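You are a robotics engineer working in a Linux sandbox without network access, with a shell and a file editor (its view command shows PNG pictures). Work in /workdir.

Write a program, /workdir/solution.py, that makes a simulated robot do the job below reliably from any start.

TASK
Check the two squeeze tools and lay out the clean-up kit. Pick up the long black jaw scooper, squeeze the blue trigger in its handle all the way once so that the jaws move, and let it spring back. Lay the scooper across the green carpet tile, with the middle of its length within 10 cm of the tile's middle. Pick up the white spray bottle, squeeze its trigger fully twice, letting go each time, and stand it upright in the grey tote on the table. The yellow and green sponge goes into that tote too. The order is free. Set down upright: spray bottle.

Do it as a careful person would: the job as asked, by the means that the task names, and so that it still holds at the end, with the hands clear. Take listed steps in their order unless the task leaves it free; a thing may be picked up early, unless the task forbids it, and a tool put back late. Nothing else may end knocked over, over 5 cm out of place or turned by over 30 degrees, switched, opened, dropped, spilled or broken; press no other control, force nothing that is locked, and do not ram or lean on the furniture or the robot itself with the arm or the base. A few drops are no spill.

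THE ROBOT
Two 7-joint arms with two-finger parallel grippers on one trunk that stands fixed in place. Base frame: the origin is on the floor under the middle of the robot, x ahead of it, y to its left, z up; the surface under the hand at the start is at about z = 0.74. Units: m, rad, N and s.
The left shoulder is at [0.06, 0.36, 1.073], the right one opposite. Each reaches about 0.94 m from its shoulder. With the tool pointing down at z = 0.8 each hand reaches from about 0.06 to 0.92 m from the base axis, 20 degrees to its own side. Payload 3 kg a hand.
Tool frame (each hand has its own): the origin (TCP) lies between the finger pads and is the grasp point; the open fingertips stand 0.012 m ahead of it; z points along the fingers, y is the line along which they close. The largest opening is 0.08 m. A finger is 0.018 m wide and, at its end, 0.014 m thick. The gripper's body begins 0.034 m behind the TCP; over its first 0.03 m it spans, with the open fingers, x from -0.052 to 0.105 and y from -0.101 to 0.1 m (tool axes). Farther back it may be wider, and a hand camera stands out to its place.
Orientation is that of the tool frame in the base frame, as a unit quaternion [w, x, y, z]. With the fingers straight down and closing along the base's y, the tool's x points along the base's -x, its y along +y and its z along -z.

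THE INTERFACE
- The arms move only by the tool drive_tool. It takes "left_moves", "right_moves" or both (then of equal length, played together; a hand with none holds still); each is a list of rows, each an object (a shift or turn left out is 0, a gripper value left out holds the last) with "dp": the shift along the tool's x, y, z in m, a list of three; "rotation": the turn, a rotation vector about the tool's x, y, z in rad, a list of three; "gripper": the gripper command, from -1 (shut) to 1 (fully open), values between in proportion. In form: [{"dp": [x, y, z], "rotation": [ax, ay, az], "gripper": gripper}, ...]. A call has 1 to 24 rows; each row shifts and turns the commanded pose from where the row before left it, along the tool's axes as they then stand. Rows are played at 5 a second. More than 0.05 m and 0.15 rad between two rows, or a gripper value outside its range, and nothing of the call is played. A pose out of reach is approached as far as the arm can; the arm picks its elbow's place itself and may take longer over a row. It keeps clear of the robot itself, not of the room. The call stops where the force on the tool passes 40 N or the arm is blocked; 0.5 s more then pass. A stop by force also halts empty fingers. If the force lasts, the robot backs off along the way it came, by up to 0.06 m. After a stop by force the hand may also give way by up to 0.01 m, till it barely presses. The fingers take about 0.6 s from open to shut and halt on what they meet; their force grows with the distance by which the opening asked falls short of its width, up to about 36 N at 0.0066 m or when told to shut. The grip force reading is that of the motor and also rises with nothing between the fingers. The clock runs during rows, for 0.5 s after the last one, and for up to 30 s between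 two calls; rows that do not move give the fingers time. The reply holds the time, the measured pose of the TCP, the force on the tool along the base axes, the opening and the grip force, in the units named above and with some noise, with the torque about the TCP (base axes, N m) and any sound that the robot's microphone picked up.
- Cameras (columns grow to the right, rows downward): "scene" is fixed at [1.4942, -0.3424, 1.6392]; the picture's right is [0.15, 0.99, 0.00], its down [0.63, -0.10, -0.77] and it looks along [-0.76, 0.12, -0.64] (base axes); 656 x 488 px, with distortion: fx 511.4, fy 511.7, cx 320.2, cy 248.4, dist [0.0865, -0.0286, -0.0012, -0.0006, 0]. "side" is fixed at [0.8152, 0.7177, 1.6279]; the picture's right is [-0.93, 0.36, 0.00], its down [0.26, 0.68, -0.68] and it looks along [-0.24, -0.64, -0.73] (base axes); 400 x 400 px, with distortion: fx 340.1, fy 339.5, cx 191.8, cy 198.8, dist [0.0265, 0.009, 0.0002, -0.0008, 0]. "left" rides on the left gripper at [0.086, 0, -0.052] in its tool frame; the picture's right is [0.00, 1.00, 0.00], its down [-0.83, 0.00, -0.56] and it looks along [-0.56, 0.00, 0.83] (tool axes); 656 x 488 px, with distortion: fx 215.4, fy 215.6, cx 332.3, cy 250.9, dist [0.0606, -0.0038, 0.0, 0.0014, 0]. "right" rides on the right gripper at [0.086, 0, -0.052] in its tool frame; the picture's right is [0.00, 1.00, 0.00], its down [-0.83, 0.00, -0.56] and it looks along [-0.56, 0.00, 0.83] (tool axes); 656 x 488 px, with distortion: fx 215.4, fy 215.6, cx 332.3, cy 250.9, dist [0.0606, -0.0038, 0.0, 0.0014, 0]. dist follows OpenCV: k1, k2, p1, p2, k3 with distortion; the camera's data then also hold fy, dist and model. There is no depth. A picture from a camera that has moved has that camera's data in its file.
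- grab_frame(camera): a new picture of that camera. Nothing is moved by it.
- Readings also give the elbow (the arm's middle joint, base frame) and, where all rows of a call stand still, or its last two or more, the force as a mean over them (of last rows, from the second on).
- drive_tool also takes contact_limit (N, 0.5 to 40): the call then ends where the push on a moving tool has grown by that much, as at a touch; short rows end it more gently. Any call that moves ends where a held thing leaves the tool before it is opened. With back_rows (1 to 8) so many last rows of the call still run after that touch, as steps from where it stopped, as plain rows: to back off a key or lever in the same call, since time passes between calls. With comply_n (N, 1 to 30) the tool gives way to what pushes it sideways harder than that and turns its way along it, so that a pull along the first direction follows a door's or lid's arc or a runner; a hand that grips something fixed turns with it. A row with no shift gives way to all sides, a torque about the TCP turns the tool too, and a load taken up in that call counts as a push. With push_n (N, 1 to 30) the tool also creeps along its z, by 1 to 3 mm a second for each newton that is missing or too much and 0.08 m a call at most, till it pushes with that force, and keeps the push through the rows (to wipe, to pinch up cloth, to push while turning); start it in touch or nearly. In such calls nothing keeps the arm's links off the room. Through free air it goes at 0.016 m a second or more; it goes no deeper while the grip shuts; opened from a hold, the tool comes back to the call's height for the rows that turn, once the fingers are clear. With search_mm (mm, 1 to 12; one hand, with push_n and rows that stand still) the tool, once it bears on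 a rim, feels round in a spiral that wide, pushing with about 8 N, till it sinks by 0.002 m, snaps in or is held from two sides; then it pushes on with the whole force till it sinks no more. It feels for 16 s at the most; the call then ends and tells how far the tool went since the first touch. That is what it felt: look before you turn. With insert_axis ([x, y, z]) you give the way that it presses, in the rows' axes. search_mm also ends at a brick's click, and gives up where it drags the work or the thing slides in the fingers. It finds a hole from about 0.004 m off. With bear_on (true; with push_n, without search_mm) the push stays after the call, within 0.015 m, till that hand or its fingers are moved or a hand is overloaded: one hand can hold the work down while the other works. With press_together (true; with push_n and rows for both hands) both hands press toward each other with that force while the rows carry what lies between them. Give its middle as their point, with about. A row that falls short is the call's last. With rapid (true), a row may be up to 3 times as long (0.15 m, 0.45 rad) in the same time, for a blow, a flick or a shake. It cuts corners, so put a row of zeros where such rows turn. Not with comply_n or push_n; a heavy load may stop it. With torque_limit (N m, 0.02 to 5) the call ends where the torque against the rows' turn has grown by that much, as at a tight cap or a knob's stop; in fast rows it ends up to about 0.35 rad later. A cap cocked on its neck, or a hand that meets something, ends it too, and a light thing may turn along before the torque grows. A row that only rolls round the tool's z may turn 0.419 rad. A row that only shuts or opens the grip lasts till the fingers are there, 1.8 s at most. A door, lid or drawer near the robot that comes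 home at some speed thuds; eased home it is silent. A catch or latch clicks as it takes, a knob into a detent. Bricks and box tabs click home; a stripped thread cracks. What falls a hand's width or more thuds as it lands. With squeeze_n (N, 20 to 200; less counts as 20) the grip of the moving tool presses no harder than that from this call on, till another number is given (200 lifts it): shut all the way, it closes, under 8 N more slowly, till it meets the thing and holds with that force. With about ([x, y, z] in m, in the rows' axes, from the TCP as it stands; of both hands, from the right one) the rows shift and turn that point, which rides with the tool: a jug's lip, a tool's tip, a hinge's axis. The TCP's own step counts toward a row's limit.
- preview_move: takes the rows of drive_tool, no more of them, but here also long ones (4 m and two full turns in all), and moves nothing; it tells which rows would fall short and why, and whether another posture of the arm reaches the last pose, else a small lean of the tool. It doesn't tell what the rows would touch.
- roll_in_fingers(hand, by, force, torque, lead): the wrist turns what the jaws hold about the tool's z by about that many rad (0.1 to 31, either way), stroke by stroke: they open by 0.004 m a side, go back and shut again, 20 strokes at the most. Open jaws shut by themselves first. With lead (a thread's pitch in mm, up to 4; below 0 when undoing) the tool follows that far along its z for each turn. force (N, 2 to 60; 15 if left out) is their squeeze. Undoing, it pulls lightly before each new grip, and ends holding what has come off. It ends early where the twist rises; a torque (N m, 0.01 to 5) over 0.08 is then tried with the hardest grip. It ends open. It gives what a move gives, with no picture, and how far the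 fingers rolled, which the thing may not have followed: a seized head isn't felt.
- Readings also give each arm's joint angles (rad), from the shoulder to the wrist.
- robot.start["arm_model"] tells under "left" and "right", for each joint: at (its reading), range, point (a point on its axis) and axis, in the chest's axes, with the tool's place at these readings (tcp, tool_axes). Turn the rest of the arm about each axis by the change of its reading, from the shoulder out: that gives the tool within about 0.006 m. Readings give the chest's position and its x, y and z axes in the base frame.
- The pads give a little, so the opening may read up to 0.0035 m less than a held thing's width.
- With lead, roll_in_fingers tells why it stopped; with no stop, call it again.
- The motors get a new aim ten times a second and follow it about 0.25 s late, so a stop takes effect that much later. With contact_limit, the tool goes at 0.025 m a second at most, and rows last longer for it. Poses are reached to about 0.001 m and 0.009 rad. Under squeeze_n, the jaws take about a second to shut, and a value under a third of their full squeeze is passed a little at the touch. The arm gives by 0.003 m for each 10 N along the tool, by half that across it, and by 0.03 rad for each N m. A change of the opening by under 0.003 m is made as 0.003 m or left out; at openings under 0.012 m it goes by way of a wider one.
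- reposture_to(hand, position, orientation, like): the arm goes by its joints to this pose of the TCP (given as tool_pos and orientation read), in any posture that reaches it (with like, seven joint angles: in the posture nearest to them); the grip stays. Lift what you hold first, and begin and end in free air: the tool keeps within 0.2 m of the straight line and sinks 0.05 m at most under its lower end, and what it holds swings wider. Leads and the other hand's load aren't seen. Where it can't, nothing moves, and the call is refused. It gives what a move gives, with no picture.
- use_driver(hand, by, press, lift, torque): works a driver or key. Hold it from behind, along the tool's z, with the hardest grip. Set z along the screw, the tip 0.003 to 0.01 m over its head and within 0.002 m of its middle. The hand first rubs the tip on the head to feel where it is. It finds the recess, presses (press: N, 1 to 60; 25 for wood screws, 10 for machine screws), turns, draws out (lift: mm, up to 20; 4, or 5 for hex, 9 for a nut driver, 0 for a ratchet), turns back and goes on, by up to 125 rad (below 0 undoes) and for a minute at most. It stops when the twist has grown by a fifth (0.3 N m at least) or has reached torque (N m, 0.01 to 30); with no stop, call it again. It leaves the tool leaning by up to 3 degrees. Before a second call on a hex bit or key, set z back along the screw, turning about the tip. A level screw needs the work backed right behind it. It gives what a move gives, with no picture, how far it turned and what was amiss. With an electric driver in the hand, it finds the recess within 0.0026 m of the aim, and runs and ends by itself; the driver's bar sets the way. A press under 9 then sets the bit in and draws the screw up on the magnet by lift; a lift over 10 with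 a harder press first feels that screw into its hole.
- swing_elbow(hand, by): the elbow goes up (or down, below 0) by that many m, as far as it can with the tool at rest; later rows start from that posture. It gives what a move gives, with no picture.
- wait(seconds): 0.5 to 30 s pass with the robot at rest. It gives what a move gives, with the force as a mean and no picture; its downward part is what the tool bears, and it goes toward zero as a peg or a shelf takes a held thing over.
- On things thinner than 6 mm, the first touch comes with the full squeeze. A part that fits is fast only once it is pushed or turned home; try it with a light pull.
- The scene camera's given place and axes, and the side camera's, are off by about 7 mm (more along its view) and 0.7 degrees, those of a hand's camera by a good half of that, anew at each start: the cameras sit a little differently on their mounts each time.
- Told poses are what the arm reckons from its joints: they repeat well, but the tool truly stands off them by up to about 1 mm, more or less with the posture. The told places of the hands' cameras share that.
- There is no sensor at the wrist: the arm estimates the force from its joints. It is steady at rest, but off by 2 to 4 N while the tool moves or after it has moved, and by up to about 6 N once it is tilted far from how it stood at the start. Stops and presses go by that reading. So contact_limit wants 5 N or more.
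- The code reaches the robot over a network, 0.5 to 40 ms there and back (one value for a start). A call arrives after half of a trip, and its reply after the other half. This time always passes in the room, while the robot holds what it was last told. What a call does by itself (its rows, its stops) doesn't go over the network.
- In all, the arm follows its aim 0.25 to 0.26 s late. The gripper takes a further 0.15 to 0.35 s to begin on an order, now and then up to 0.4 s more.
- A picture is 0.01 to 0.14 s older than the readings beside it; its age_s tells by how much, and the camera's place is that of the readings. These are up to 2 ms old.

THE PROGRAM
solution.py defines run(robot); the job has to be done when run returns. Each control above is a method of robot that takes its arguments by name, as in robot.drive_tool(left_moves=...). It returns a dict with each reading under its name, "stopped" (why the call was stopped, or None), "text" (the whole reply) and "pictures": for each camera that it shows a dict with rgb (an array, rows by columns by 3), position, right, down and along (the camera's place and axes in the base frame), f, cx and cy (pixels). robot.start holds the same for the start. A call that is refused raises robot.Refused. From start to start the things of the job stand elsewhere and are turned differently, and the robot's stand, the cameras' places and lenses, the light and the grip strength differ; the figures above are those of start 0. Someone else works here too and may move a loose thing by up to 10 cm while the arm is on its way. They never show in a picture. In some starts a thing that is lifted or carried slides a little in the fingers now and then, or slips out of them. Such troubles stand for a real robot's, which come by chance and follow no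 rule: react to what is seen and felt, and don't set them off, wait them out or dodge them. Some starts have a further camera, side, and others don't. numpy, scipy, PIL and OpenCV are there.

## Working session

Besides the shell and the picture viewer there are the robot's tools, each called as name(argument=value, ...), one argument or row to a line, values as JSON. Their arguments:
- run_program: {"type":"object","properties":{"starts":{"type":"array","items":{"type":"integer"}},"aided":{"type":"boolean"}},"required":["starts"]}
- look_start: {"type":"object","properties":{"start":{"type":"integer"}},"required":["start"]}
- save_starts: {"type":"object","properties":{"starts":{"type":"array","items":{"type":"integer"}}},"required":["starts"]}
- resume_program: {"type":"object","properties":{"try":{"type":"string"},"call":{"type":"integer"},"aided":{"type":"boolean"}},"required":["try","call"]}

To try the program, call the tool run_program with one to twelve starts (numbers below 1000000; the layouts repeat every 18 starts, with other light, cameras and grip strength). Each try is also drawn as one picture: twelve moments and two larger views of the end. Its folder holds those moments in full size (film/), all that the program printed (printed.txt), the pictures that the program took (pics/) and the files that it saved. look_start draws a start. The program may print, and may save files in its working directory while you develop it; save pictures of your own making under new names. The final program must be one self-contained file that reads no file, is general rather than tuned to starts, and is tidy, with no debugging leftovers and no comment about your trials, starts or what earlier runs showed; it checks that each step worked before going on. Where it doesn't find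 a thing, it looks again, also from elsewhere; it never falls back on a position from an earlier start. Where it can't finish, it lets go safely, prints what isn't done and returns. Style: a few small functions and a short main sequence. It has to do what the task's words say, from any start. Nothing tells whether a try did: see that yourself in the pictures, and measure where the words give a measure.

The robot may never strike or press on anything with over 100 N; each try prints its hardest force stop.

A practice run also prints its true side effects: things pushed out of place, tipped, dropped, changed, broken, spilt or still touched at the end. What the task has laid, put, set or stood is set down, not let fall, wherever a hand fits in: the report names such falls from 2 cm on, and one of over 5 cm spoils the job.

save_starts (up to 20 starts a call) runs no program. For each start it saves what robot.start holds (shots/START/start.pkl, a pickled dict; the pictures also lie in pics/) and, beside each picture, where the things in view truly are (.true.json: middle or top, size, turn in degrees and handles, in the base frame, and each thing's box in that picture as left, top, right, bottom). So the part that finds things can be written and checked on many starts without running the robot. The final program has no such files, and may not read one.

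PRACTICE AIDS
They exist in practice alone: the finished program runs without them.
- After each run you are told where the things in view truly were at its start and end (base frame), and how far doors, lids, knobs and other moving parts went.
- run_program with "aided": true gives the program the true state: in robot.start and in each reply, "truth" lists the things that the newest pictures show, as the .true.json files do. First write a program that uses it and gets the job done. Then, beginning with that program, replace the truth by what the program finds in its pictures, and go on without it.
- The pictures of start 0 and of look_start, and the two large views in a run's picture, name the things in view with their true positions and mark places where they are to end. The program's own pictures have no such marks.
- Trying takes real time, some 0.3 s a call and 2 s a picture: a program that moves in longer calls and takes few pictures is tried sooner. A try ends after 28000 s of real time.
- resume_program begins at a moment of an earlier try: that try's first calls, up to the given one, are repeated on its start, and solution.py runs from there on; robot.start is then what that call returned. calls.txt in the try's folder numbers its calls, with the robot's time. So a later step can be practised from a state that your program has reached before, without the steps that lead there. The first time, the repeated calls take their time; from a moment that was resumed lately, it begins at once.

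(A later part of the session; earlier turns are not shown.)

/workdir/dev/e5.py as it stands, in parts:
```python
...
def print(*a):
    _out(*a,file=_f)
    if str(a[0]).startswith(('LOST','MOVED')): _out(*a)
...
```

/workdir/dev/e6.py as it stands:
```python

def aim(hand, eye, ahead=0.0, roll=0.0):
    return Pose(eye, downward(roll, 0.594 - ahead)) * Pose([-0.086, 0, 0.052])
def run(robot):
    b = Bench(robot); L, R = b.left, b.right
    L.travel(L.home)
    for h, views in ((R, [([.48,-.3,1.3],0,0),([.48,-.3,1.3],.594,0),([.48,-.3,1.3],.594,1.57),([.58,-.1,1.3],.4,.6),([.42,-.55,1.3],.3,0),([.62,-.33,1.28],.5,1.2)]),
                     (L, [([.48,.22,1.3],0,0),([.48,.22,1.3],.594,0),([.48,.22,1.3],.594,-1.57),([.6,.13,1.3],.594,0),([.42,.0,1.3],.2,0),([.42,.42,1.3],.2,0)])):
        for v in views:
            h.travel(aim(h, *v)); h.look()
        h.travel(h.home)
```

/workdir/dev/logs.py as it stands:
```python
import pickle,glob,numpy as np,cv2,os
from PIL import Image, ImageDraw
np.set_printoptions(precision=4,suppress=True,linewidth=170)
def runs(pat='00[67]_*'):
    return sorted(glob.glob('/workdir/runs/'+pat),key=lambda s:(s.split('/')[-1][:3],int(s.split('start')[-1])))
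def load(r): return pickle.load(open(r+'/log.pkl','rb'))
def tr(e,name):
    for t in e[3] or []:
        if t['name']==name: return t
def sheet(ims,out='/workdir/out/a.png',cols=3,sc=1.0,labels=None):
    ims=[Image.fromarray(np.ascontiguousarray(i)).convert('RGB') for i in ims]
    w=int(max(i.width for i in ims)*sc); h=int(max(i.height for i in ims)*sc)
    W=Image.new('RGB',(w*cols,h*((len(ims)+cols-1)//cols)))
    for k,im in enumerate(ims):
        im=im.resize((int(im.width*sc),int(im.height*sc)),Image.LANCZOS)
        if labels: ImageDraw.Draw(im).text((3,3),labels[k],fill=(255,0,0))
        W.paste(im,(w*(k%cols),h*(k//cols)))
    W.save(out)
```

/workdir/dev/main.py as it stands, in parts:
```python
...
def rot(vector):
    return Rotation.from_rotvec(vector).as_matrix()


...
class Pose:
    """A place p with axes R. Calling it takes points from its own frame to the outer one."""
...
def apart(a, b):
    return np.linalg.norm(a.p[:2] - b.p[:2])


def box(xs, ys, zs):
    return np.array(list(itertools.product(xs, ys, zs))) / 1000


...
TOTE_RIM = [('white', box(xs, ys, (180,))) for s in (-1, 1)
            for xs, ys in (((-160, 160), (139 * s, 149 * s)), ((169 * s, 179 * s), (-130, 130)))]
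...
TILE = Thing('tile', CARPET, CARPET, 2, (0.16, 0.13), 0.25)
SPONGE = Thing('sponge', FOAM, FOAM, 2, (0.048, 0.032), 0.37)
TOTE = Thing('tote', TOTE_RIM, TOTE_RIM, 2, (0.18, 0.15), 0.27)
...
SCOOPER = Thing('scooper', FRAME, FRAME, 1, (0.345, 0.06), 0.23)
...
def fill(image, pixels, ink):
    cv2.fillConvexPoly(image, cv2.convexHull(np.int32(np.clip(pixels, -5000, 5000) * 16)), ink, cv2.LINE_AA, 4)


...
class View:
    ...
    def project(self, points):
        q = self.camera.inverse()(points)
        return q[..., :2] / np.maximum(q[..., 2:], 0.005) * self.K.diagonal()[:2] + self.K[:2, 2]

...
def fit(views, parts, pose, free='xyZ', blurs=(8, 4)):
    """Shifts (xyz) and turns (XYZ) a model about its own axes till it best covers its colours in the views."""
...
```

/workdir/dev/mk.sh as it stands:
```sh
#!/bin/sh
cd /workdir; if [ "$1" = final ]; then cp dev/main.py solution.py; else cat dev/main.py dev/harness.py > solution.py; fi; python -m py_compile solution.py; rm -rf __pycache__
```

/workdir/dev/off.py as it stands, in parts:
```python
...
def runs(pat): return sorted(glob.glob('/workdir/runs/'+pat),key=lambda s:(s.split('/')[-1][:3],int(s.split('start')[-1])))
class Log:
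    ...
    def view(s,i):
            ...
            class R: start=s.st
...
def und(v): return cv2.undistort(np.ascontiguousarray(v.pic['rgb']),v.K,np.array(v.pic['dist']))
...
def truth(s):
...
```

run_program(
  starts=[3,6,14,15,16,17,18,20,26,29],
)

```text
start 3: the program ran to its end; ended at 34 s after 27 calls; force stops 0; side effects: none; picture: runs/010_start3/film.png
truly, at the start (base frame, m): sponge middle [0.417, 0.336, 0.756]; grey tote middle [0.848, 0.159, 0.83], turned 170.0 degrees; jaw scooper middle [0.635, -0.393, 0.782], turned 2.0 degrees; scooper trigger middle [0.636, -0.414, 0.784], slid to -0.0 (shut 0.0, open 0.034); carpet tile middle [0.47, -0.4, 0.742], turned -90.0 degrees; spray bottle middle [0.336, 0.032, 0.875], turned 25.0 degrees; spray bottle trigger middle [0.302, 0.017, 0.965], turned to -0.0 degrees (shut 0.0, open 20.0); rack box top [0.848, 0.159, 0.744], turned 170.0 degrees
truly, at the end (base frame, m): sponge middle [0.417, 0.336, 0.756]; grey tote middle [0.848, 0.159, 0.83], turned 170.0 degrees; jaw scooper middle [0.635, -0.393, 0.782], turned 2.0 degrees; scooper trigger middle [0.636, -0.414, 0.784], slid to -0.0 (shut 0.0, open 0.034); carpet tile middle [0.47, -0.4, 0.742], turned -90.0 degrees; spray bottle middle [0.336, 0.032, 0.875], turned 25.0 degrees; spray bottle trigger middle [0.302, 0.017, 0.965], turned to -0.0 degrees (shut 0.0, open 20.0); rack box top [0.848, 0.159, 0.744], turned 170.0 degrees; bottle cap middle [0.578, 0.73, 0.955], turned -82.0 degrees
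truly, parts that move: scooper trigger slides from 0 (shut) to 34 (open) mm: -0 at the start, -0 to -0 on the way, -0 at the end; spray bottle trigger turns from 0 (shut) to 20 (open) degrees: -0 at the start, -0 to -0 on the way, -0 at the end; front scooper jaw turns from 0 (shut) to 42 (open) degrees: -0 at the start, -0 to -0 on the way, -0 at the end

start 6: the program ran to its end; ended at 37 s after 27 calls; force stops 0; side effects: none; picture: runs/010_start6/film.png
truly, at the start (base frame, m): sponge middle [0.42, 0.297, 0.756]; grey tote middle [0.741, 0.186, 0.83], turned 2.0 degrees; jaw scooper middle [0.685, -0.343, 0.782], turned 2.0 degrees; scooper trigger middle [0.686, -0.364, 0.784], slid to -0.0 (shut 0.0, open 0.034); carpet tile middle [0.52, -0.35, 0.742], turned -90.0 degrees; spray bottle middle [0.48, 0.087, 0.875], turned -31.0 degrees; spray bottle trigger middle [0.448, 0.106, 0.965], turned to -0.0 degrees (shut 0.0, open 20.0); rack box top [0.741, 0.186, 0.744], turned 2.0 degrees
truly, at the end (base frame, m): sponge middle [0.42, 0.297, 0.756]; grey tote middle [0.741, 0.186, 0.83], turned 2.0 degrees; jaw scooper middle [0.685, -0.343, 0.782], turned 2.0 degrees; scooper trigger middle [0.686, -0.364, 0.784], slid to -0.0 (shut 0.0, open 0.034); carpet tile middle [0.52, -0.35, 0.742], turned -90.0 degrees; spray bottle middle [0.48, 0.087, 0.875], turned -31.0 degrees; spray bottle trigger middle [0.448, 0.106, 0.965], turned to -0.0 degrees (shut 0.0, open 20.0); rack box top [0.741, 0.186, 0.744], turned 2.0 degrees
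truly, parts that move: scooper trigger slides from 0 (shut) to 34 (open) mm: -0 at the start, -0 to -0 on the way, -0 at the end; spray bottle trigger turns from 0 (shut) to 20 (open) degrees: -0 at the start, -0 to -0 on the way, -0 at the end; front scooper jaw turns from 0 (shut) to 42 (open) degrees: -0 at the start, -0 to -0 on the way, -0 at the end

start 14: the program ran to its end; ended at 38 s after 27 calls; force stops 0; side effects: none; picture: runs/010_start14/film.png
truly, at the start (base frame, m): sponge middle [0.478, 0.429, 0.756]; grey tote middle [0.82, 0.118, 0.83], turned 168.0 degrees; jaw scooper middle [0.635, -0.393, 0.782], turned 2.0 degrees; scooper trigger middle [0.636, -0.414, 0.784], slid to -0.0 (shut 0.0, open 0.034); carpet tile middle [0.47, -0.4, 0.742], turned -90.0 degrees; spray bottle middle [0.443, 0.231, 0.875], turned -43.0 degrees; spray bottle trigger middle [0.416, 0.256, 0.965], turned to -0.0 degrees (shut 0.0, open 20.0); rack box top [0.82, 0.118, 0.744], turned 168.0 degrees
truly, at the end (base frame, m): sponge middle [0.478, 0.429, 0.756]; grey tote middle [0.82, 0.118, 0.83], turned 168.0 degrees; jaw scooper middle [0.635, -0.393, 0.782], turned 2.0 degrees; scooper trigger middle [0.636, -0.414, 0.784], slid to -0.0 (shut 0.0, open 0.034); carpet tile middle [0.47, -0.4, 0.742], turned -90.0 degrees; spray bottle middle [0.443, 0.231, 0.875], turned -43.0 degrees; spray bottle trigger middle [0.416, 0.256, 0.965], turned to -0.0 degrees (shut 0.0, open 20.0); rack box top [0.82, 0.118, 0.744], turned 168.0 degrees; bottle cap middle [0.578, 0.73, 0.955], turned -82.0 degrees
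truly, parts that move: scooper trigger slides from 0 (shut) to 34 (open) mm: -0 at the start, -0 to -0 on the way, -0 at the end; spray bottle trigger turns from 0 (shut) to 20 (open) degrees: -0 at the start, -0 to -0 on the way, -0 at the end; front scooper jaw turns from 0 (shut) to 42 (open) degrees: -0 at the start, -0 to -0 on the way, -0 at the end

start 15: the program ran to its end; ended at 39 s after 27 calls; force stops 0; side effects: none; picture: runs/010_start15/film.png
truly, at the start (base frame, m): sponge middle [0.444, 0.324, 0.756]; grey tote middle [0.73, 0.17, 0.83], turned -90.0 degrees; jaw scooper middle [0.635, -0.393, 0.782], turned 2.0 degrees; scooper trigger middle [0.636, -0.414, 0.784], slid to -0.0 (shut 0.0, open 0.034); carpet tile middle [0.47, -0.4, 0.742], turned -90.0 degrees; spray bottle middle [0.508, 0.182, 0.875], turned 81.0 degrees; spray bottle trigger middle [0.502, 0.145, 0.965], turned to -0.0 degrees (shut 0.0, open 20.0); rack box top [0.73, 0.17, 0.744], turned -90.0 degrees
truly, at the end (base frame, m): sponge middle [0.444, 0.324, 0.756]; grey tote middle [0.73, 0.17, 0.83], turned -90.0 degrees; jaw scooper middle [0.635, -0.393, 0.782], turned 2.0 degrees; scooper trigger middle [0.636, -0.414, 0.784], slid to -0.0 (shut 0.0, open 0.034); carpet tile middle [0.47, -0.4, 0.742], turned -90.0 degrees; spray bottle middle [0.508, 0.182, 0.875], turned 81.0 degrees; spray bottle trigger middle [0.502, 0.145, 0.965], turned to -0.0 degrees (shut 0.0, open 20.0); rack box top [0.73, 0.17, 0.744], turned -90.0 degrees; bottle cap middle [0.578, 0.73, 0.955], turned -82.0 degrees
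truly, parts that move: scooper trigger slides from 0 (shut) to 34 (open) mm: -0 at the start, -0 to -0 on the way, -0 at the end; spray bottle trigger turns from 0 (shut) to 20 (open) degrees: -0 at the start, -0 to -0 on the way, -0 at the end; front scooper jaw turns from 0 (shut) to 42 (open) degrees: -0 at the start, -0 to -0 on the way, -0 at the end

start 16: the program ran to its end; ended at 41 s after 27 calls; force stops 0; side effects: none; picture: runs/010_start16/film.png
truly, at the start (base frame, m): sponge middle [0.445, 0.03, 0.756]; grey tote middle [0.743, 0.104, 0.83], turned 176.0 degrees; jaw scooper middle [0.635, -0.393, 0.782], turned 2.0 degrees; scooper trigger middle [0.636, -0.414, 0.784], slid to -0.0 (shut 0.0, open 0.034); carpet tile middle [0.389, -0.467, 0.742], turned -89.0 degrees; spray bottle middle [0.402, 0.145, 0.875], turned 16.0 degrees; spray bottle trigger middle [0.366, 0.135, 0.965], turned to -0.0 degrees (shut 0.0, open 20.0); rack box top [0.743, 0.104, 0.744], turned 176.0 degrees
truly, at the end (base frame, m): sponge middle [0.445, 0.03, 0.756]; grey tote middle [0.743, 0.104, 0.83], turned 176.0 degrees; jaw scooper middle [0.635, -0.393, 0.782], turned 2.0 degrees; scooper trigger middle [0.636, -0.414, 0.784], slid to -0.0 (shut 0.0, open 0.034); carpet tile middle [0.389, -0.467, 0.742], turned -89.0 degrees; spray bottle middle [0.402, 0.145, 0.875], turned 16.0 degrees; spray bottle trigger middle [0.366, 0.135, 0.965], turned to -0.0 degrees (shut 0.0, open 20.0); rack box top [0.743, 0.104, 0.744], turned 176.0 degrees; bottle cap middle [0.578, 0.73, 0.955], turned -82.0 degrees
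truly, parts that move: scooper trigger slides from 0 (shut) to 34 (open) mm: -0 at the start, -0 to -0 on the way, -0 at the end; spray bottle trigger turns from 0 (shut) to 20 (open) degrees: -0 at the start, -0 to -0 on the way, -0 at the end; front scooper jaw turns from 0 (shut) to 42 (open) degrees: -0 at the start, -0 to -0 on the way, -0 at the end

start 17: the program ran to its end; ended at 37 s after 27 calls; force stops 0; side effects: none; picture: runs/010_start17/film.png
truly, at the start (base frame, m): sponge middle [0.417, 0.229, 0.756]; grey tote middle [0.703, 0.135, 0.83], turned 90.0 degrees; jaw scooper middle [0.685, -0.443, 0.782], turned 2.0 degrees; scooper trigger middle [0.686, -0.464, 0.784], slid to -0.0 (shut 0.0, open 0.034); carpet tile middle [0.52, -0.45, 0.742], turned -90.0 degrees; spray bottle middle [0.417, -0.006, 0.875], turned 113.0 degrees; spray bottle trigger middle [0.431, -0.04, 0.965], turned to -0.0 degrees (shut 0.0, open 20.0); rack box top [0.703, 0.135, 0.744], turned 90.0 degrees
truly, at the end (base frame, m): sponge middle [0.417, 0.229, 0.756]; grey tote middle [0.703, 0.135, 0.83], turned 90.0 degrees; jaw scooper middle [0.685, -0.443, 0.782], turned 2.0 degrees; scooper trigger middle [0.686, -0.464, 0.784], slid to -0.0 (shut 0.0, open 0.034); carpet tile middle [0.52, -0.45, 0.742], turned -90.0 degrees; spray bottle middle [0.417, -0.006, 0.875], turned 113.0 degrees; spray bottle trigger middle [0.431, -0.04, 0.965], turned to -0.0 degrees (shut 0.0, open 20.0); rack box top [0.703, 0.135, 0.744], turned 90.0 degrees; bottle cap middle [0.628, 0.68, 0.955], turned -82.0 degrees; crumpled paper towel middle [0.458, 0.624, 0.787], its own corners [[0.404, 0.683, 0.741], [0.434, 0.558, 0.74], [0.551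, 0.59, 0.766], [0.507, 0.693, 0.759]], 29% lying open
truly, parts that move: scooper trigger slides from 0 (shut) to 34 (open) mm: -0 at the start, -0 to -0 on the way, -0 at the end; spray bottle trigger turns from 0 (shut) to 20 (open) degrees: -0 at the start, -0 to -0 on the way, -0 at the end

start 18: the program ran to its end; ended at 35 s after 27 calls; force stops 0; side effects: none; picture: runs/010_start18/film.png
truly, at the start (base frame, m): sponge middle [0.563, 0.385, 0.756]; grey tote middle [0.815, 0.101, 0.83], turned -174.0 degrees; jaw scooper middle [0.685, -0.443, 0.782], turned 2.0 degrees; scooper trigger middle [0.686, -0.464, 0.784], slid to -0.0 (shut 0.0, open 0.034); carpet tile middle [0.457, -0.558, 0.742], turned -94.0 degrees; spray bottle middle [0.493, 0.131, 0.875], turned 14.0 degrees; spray bottle trigger middle [0.457, 0.123, 0.965], turned to -0.0 degrees (shut 0.0, open 20.0); rack box top [0.815, 0.101, 0.744], turned -174.0 degrees
truly, at the end (base frame, m): sponge middle [0.563, 0.385, 0.756]; grey tote middle [0.815, 0.101, 0.83], turned -174.0 degrees; jaw scooper middle [0.685, -0.443, 0.782], turned 2.0 degrees; scooper trigger middle [0.686, -0.464, 0.784], slid to -0.0 (shut 0.0, open 0.034); carpet tile middle [0.457, -0.558, 0.742], turned -94.0 degrees; spray bottle middle [0.493, 0.131, 0.875], turned 14.0 degrees; spray bottle trigger middle [0.457, 0.123, 0.965], turned to -0.0 degrees (shut 0.0, open 20.0); bottle cap middle [0.628, 0.68, 0.955], turned -82.0 degrees; crumpled paper towel middle [0.458, 0.624, 0.787], its own corners [[0.404, 0.683, 0.741], [0.434, 0.558, 0.74], [0.551, 0.59, 0.766], [0.507, 0.693, 0.759]], 29% lying open
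truly, parts that move: scooper trigger slides from 0 (shut) to 34 (open) mm: -0 at the start, -0 to -0 on the way, -0 at the end; spray bottle trigger turns from 0 (shut) to 20 (open) degrees: -0 at the start, -0 to -0 on the way, -0 at the end

start 20: the program ran to its end; ended at 41 s after 27 calls; force stops 0; side effects: none; picture: runs/010_start20/film.png
truly, at the start (base frame, m): sponge middle [0.395, 0.281, 0.756]; grey tote middle [0.848, 0.115, 0.83], turned -172.0 degrees; jaw scooper middle [0.585, -0.393, 0.782], turned 2.0 degrees; scooper trigger middle [0.586, -0.414, 0.784], slid to -0.0 (shut 0.0, open 0.034); carpet tile middle [0.42, -0.4, 0.742], turned -90.0 degrees; spray bottle middle [0.272, -0.021, 0.875], turned -78.0 degrees; spray bottle trigger middle [0.265, 0.015, 0.965], turned to -0.0 degrees (shut 0.0, open 20.0); rack box top [0.848, 0.115, 0.744], turned -172.0 degrees
truly, at the end (base frame, m): sponge middle [0.395, 0.281, 0.756]; grey tote middle [0.848, 0.115, 0.83], turned -172.0 degrees; jaw scooper middle [0.585, -0.393, 0.782], turned 2.0 degrees; scooper trigger middle [0.586, -0.414, 0.784], slid to -0.0 (shut 0.0, open 0.034); carpet tile middle [0.42, -0.4, 0.742], turned -90.0 degrees; spray bottle middle [0.272, -0.021, 0.875], turned -78.0 degrees; spray bottle trigger middle [0.265, 0.015, 0.965], turned to -0.0 degrees (shut 0.0, open 20.0); rack box top [0.848, 0.115, 0.744], turned -172.0 degrees; bottle cap middle [0.528, 0.73, 0.955], turned -82.0 degrees
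truly, parts that move: scooper trigger slides from 0 (shut) to 34 (open) mm: -0 at the start, -0 to -0 on the way, -0 at the end; spray bottle trigger turns from 0 (shut) to 20 (open) degrees: -0 at the start, -0 to -0 on the way, -0 at the end; front scooper jaw turns from 0 (shut) to 42 (open) degrees: -0 at the start, -0 to -0 on the way, -0 at the end

start 26: the program ran to its end; ended at 38 s after 27 calls; force stops 0; side effects: none; picture: runs/010_start26/film.png
truly, at the start (base frame, m): sponge middle [0.474, 0.357, 0.756]; grey tote middle [0.735, 0.189, 0.83], turned 80.0 degrees; jaw scooper middle [0.685, -0.343, 0.782], turned 2.0 degrees; scooper trigger middle [0.686, -0.364, 0.784], slid to -0.0 (shut 0.0, open 0.034); carpet tile middle [0.454, -0.341, 0.742], turned 85.0 degrees; spray bottle middle [0.444, 0.173, 0.875], turned -81.0 degrees; spray bottle trigger middle [0.438, 0.21, 0.965], turned to -0.0 degrees (shut 0.0, open 20.0); rack box top [0.735, 0.189, 0.744], turned 80.0 degrees
truly, at the end (base frame, m): sponge middle [0.474, 0.357, 0.756]; grey tote middle [0.735, 0.189, 0.83], turned 80.0 degrees; jaw scooper middle [0.685, -0.343, 0.782], turned 2.0 degrees; scooper trigger middle [0.686, -0.364, 0.784], slid to -0.0 (shut 0.0, open 0.034); carpet tile middle [0.454, -0.341, 0.742], turned 85.0 degrees; spray bottle middle [0.444, 0.173, 0.875], turned -81.0 degrees; spray bottle trigger middle [0.438, 0.21, 0.965], turned to -0.0 degrees (shut 0.0, open 20.0); rack box top [0.735, 0.189, 0.744], turned 80.0 degrees
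truly, parts that move: scooper trigger slides from 0 (shut) to 34 (open) mm: -0 at the start, -0 to -0 on the way, -0 at the end; spray bottle trigger turns from 0 (shut) to 20 (open) degrees: -0 at the start, -0 to -0 on the way, -0 at the end; front scooper jaw turns from 0 (shut) to 42 (open) degrees: -0 at the start, -0 to -0 on the way, -0 at the end

start 29: the program ran to its end; ended at 35 s after 27 calls; force stops 0; side effects: none; picture: runs/010_start29/film.png
truly, at the start (base frame, m): sponge middle [0.5, 0.236, 0.756]; grey tote middle [0.818, 0.139, 0.83], turned 178.0 degrees; jaw scooper middle [0.685, -0.443, 0.782], turned 2.0 degrees; scooper trigger middle [0.686, -0.464, 0.784], slid to -0.0 (shut 0.0, open 0.034); carpet tile middle [0.441, -0.32, 0.742], turned -87.0 degrees; spray bottle middle [0.382, -0.018, 0.875], turned 46.0 degrees; spray bottle trigger middle [0.357, -0.044, 0.965], turned to -0.0 degrees (shut 0.0, open 20.0); rack box top [0.818, 0.139, 0.744], turned 178.0 degrees
truly, at the end (base frame, m): sponge middle [0.5, 0.236, 0.756]; grey tote middle [0.818, 0.139, 0.83], turned 178.0 degrees; jaw scooper middle [0.685, -0.443, 0.782], turned 2.0 degrees; scooper trigger middle [0.686, -0.464, 0.784], slid to -0.0 (shut 0.0, open 0.034); carpet tile middle [0.441, -0.32, 0.742], turned -87.0 degrees; spray bottle middle [0.382, -0.018, 0.875], turned 46.0 degrees; spray bottle trigger middle [0.357, -0.044, 0.965], turned to -0.0 degrees (shut 0.0, open 20.0); bottle cap middle [0.628, 0.68, 0.955], turned -82.0 degrees; crumpled paper towel middle [0.458, 0.624, 0.787], its own corners [[0.404, 0.683, 0.741], [0.434, 0.558, 0.74], [0.551, 0.59, 0.766], [0.507, 0.693, 0.759]], 29% lying open
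truly, parts that move: scooper trigger slides from 0 (shut) to 34 (open) mm: -0 at the start, -0 to -0 on the way, -0 at the end; spray bottle trigger turns from 0 (shut) to 20 (open) degrees: -0 at the start, -0 to -0 on the way, -0 at the end
```

```bash
cd /workdir
dev/mk.sh; cat > dev/t_tilt.py <<'E'
from off import *
def tilt(views):
    first=views[0]
    grey=[np.uint8(255*v.maps['white']) for v in views]
    inside=lambda valid: cv2.erode(np.uint8(valid>.99),np.ones((25,25)))
    A,b=[],[]
    for v,g in zip(views[1:],grey[1:]):
        Q=v.camera.R.T@first.camera.R
        warp=lambda im: cv2.warpPerspective(im,v.K@Q@np.linalg.inv(v.K),im.shape[::-1],flags=cv2.WARP_INVERSE_MAP|cv2.INTER_LINEAR)
        c=cv2.goodFeaturesToTrack(grey[0],200,0.02,8,mask=inside(first.valid*warp(v.valid)))
        d=cv2.calcOpticalFlowPyrLK(grey[0],warp(g),c,None,maxLevel=2)[0]
        ra,rb=(np.c_[p[:,0],np.ones(len(p))]@np.linalg.inv(v.K).T for p in(c,d)); ra,rb=(r/np.linalg.norm(r,axis=1)[:,None] for r in (ra,rb))
        w=np.ones(len(ra))
        for _ in range(6):
            turn=Rotation.align_vectors(rb,ra,w)[0]; res=np.linalg.norm(turn.apply(ra)-rb,axis=1); w=1/(res**2+.002**2)
        A.append(np.eye(3)-Q.T); b.append(turn.as_rotvec())
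        info=(len(c),round(float(np.median(res))*215,2))
    return np.linalg.lstsq(np.vstack(A),np.hstack(b),rcond=.1)[0],info
def fixed(v,e):
    E=v.camera.R@e; R=rot(E); v.camera=Pose(v.tool.p+R@(v.camera.p-v.tool.p),R@v.camera.R)
if __name__=='__main__':
  for r in runs('010*'):
    a=Log(r); t=truth(a.start); o=[a.start]
    for name,ids,checks in(('r',(1,0,2),((0,TILE),(3,TOTE),(5,TOTE),(1,SCOOPER))),('l',(7,6,8),((6,SPONGE),(9,TOTE),(10,SPONGE)))):
        V=[a.view(i) for i in ids]; e,info=tilt(V)
        err=lambda: [round(1000*apart(fit([a.view(i)],T.parts,t[T.name])[0],t[T.name])) for i,T in checks]
        e0=err()
        for i in range(6): fixed(a.view(i+6*(name=='l')),e)
        o+=[name,np.degrees(e).round(2),info,e0,err()]
    print(*o)
E
cd dev && python t_tilt.py; python - <<'E'
from off import *
a=Log('010_start3'); sheet([und(a.view(i)) for i in range(12)],cols=4,sc=.55)
E
```

```text
3 r [-0.   -0.55 -0.25] (51, 0.28) [7, 4, 5, 4] [3, 1, 1, 2] l [-0.06  0.37  0.33] (36, 0.76) [4, 2, 3] [1, 2, 5]
6 r [ 0.9  -0.18  0.41] (72, 0.49) [5, 2, 8, 5] [3, 3, 10, 6] l [-0.01  0.46 -0.24] (69, 0.48) [2, 0, 1] [2, 2, 5]
14 r [-0.06  0.23  0.07] (49, 0.29) [3, 3, 3, 4] [2, 1, 3, 2] l [ 0.08 -0.21  0.31] (48, 0.33) [3, 0, 36] [2, 1, 4]
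15 r [ 0.43 -0.51  0.3 ] (50, 0.61) [2, 1, 1, 0] [5, 3, 8, 5] l [ 0.07  0.2  -0.42] (70, 0.91) [3, 3, 4] [2, 2, 2]
16 r [-0.12 -0.04 -0.17] (55, 0.74) [0, 3, 7, 1] [1, 4, 8, 2] l [0.11 0.05 0.37] (47, 0.52) [4, 3, 2] [3, 2, 1]
17 r [-0.38 -0.23 -0.03] (46, 0.74) [5, 3, 5, 2] [3, 5, 9, 2] l [ 1.05  0.32 -0.13] (68, 1.11) [3, 3, 1] [6, 3, 8]
18 r [-0.4   0.64 -0.14] (47, 0.28) [7, 3, 6, 5] [2, 4, 6, 3] l [ 0.32 -0.41  0.31] (56, 0.8) [8, 5, 10] [3, 2, 7]
20 r [ 0.1   0.53 -0.07] (66, 0.89) [3, 1, 2, 2] [4, 4, 6, 2] l [ 0.13 -0.07 -0.36] (56, 1.34) [0, 1, 3] [2, 1, 6]
26 r [0.14 0.42 0.03] (57, 1.57) [3, 2, 2, 2] [5, 1, 2, 3] l [-0.05  0.14  0.13] (49, 0.51) [3, 3, 2] [3, 4, 3]
29 r [0.57 0.27 0.22] (53, 0.93) [1, 4, 6, 2] [6, 1, 2, 5] l [ 0.42 -0.05  0.5 ] (43, 0.49) [1, 1, 2] [5, 2, 4]
```

View /workdir/out/a.png

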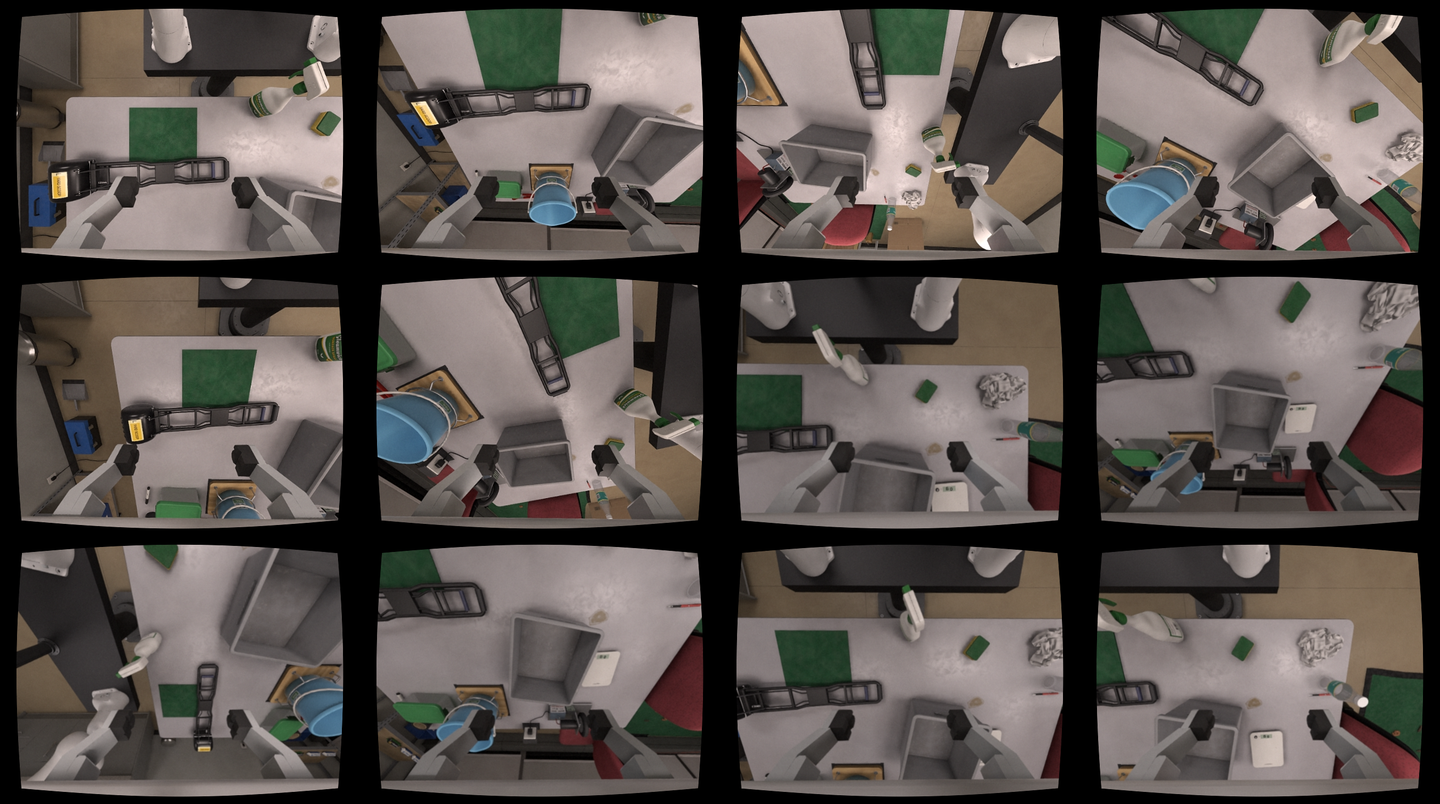

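```bash
cd /workdir/dev && python - <<'E'
from off import *
ims=[]
for r in runs('010*'):
    a=Log(r); t=truth(a.start)[TOTE.name]
    o=[a.start]
    for i in (9,5):
        v=a.view(i); rgb=und(v)/v.white
        def stat(parts,minus=()):
            m=np.zeros(v.valid.shape,np.uint8)
            for p in parts: fill(m,v.project(t(p)),255)
            for p in minus: fill(m,v.project(t(p)),0)
            m=cv2.erode(m,np.ones((2,2))); x=rgb[(m>250)&(v.valid>0)]
            return np.percentile(x.min(1),[5,50,95]).round(2)
        top=box((-179,179),(-149,149),(180,))
        o+=['in',stat([box((-160,160),(-130,130),(180,))]),'rim',stat([p for _,p in TOTE_RIM]),'out',stat([np.r_[box((-165,165),(-135,135),(0,)),top]],[top])]
    print(*o)
    v=a.view(9); rgb=cv2.GaussianBlur(np.float32(und(v)),(0,0),.7)/v.white; hi,lo=rgb.max(2),rgb.min(2)
    g=np.minimum.reduce([(0.95-lo)/.3,(lo-.2)/.12,(0.25-(hi-lo)/(hi+.05))/.1])
    ims.append(np.uint8(255*np.clip(g,0,1)*v.valid))
sheet(ims,cols=5,sc=.45)
E
```

```text
3 in [0.39 0.59 0.77] rim [0.76 0.92 1.07] out [0.61 0.71 0.96] in [0.29 0.39 0.48] rim [0.59 0.75 0.84] out [0.28 0.34 0.41]Traceback (most recent call last):
  File "<stdin>", line 15, in <module>
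  File "<stdin>", line 13, in stat
    return _quantile_unchecked(
        a, q, axis, out, overwrite_input, method, keepdims, weights)
    return _ureduce(a,
                    func=_quantile_ureduce_func,
    ...<5 lines>...
                    overwrite_input=overwrite_input,
                    method=method)
    r = func(a, **kwargs)
    result = _quantile(arr,
                       quantiles=q,
    ...<2 lines>...
                       out=out,
                       weights=wgt)
    slices_having_nans = np.isnan(arr[-1, ...])
                                  ~~~^^^^^^^^^
IndexError: index -1 is out of bounds for axis 0 with size 0
```

View /workdir/out/a.png

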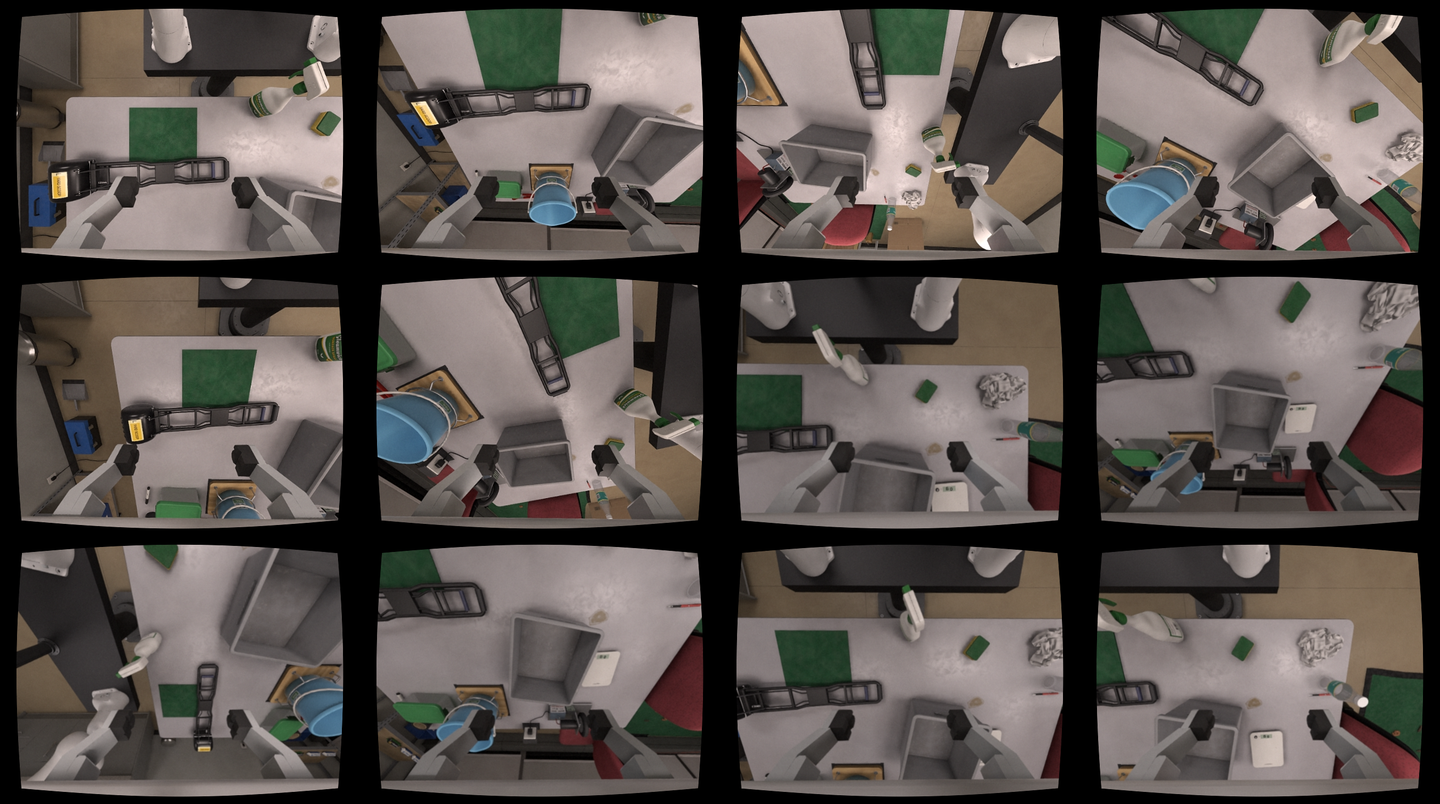

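```bash
cd /workdir/dev && python - <<'E'
from off import *
ims=[]
for r in runs('010*'):
    a=Log(r); t=truth(a.start)[TOTE.name]
    o=[a.start]
    for i in (9,5):
        v=a.view(i); rgb=und(v)/v.white
        def stat(parts,minus=()):
            m=np.zeros(v.valid.shape,np.uint8)
            for p in parts: fill(m,v.project(t(p)),255)
            for p in minus: fill(m,v.project(t(p)),0)
            m=cv2.erode(m,np.ones((2,2))); x=rgb[(m>250)&(v.valid>0)]
            return np.percentile(x.min(1),[5,50,95]).round(2) if len(x) else None
        top=box((-179,179),(-149,149),(180,))
        o+=['in',stat([box((-160,160),(-130,130),(180,))]),'rim',stat([p for _,p in TOTE_RIM])]
    print(*o)
    v=a.view(9); rgb=cv2.GaussianBlur(np.float32(und(v)),(0,0),.7)/v.white; hi,lo=rgb.max(2),rgb.min(2)
    g=np.minimum.reduce([(0.95-lo)/.45,(lo-.15)/.12,(0.25-(hi-lo)/(hi+.05))/.1])
    ims.append(np.uint8(255*np.clip(g,0,1)*v.valid))
sheet(ims,cols=5,sc=.45)
E
```

```text
3 in [0.39 0.59 0.77] rim [0.76 0.92 1.07] in [0.29 0.39 0.48] rim [0.59 0.75 0.84]
6 in [0.37 0.57 0.75] rim [0.81 0.9  1.03] in [0.38 0.5  0.57] rim [0.74 0.87 0.99]
14 in [0.36 0.51 0.65] rim [0.69 0.79 0.89] in [0.35 0.49 0.6 ] rim [0.73 0.89 1.09]
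15 in [0.37 0.62 0.81] rim [0.83 0.92 1.02] in [0.38 0.56 0.76] rim [0.74 0.89 1.12]
16 in [0.35 0.6  0.74] rim [0.75 0.84 1.  ] in [0.33 0.44 0.67] rim [0.78 0.84 1.  ]
17 in [0.33 0.52 0.71] rim [0.69 0.81 0.89] in [0.41 0.55 0.88] rim [0.85 0.95 1.06]
18 in [0.43 0.56 0.77] rim [0.65 0.86 0.95] in [0.4  0.49 0.68] rim [0.55 0.8  1.03]
20 in [0.44 0.6  0.75] rim [0.81 0.91 1.  ] in [0.39 0.47 0.64] rim [0.63 0.82 1.12]
26 in [0.44 0.73 0.92] rim [0.98 1.08 1.23] in [0.39 0.54 0.79] rim [0.87 1.   1.27]
29 in [0.4  0.53 0.7 ] rim [0.7  0.85 0.95] in [0.36 0.46 0.58] rim [0.61 0.77 0.84]
```

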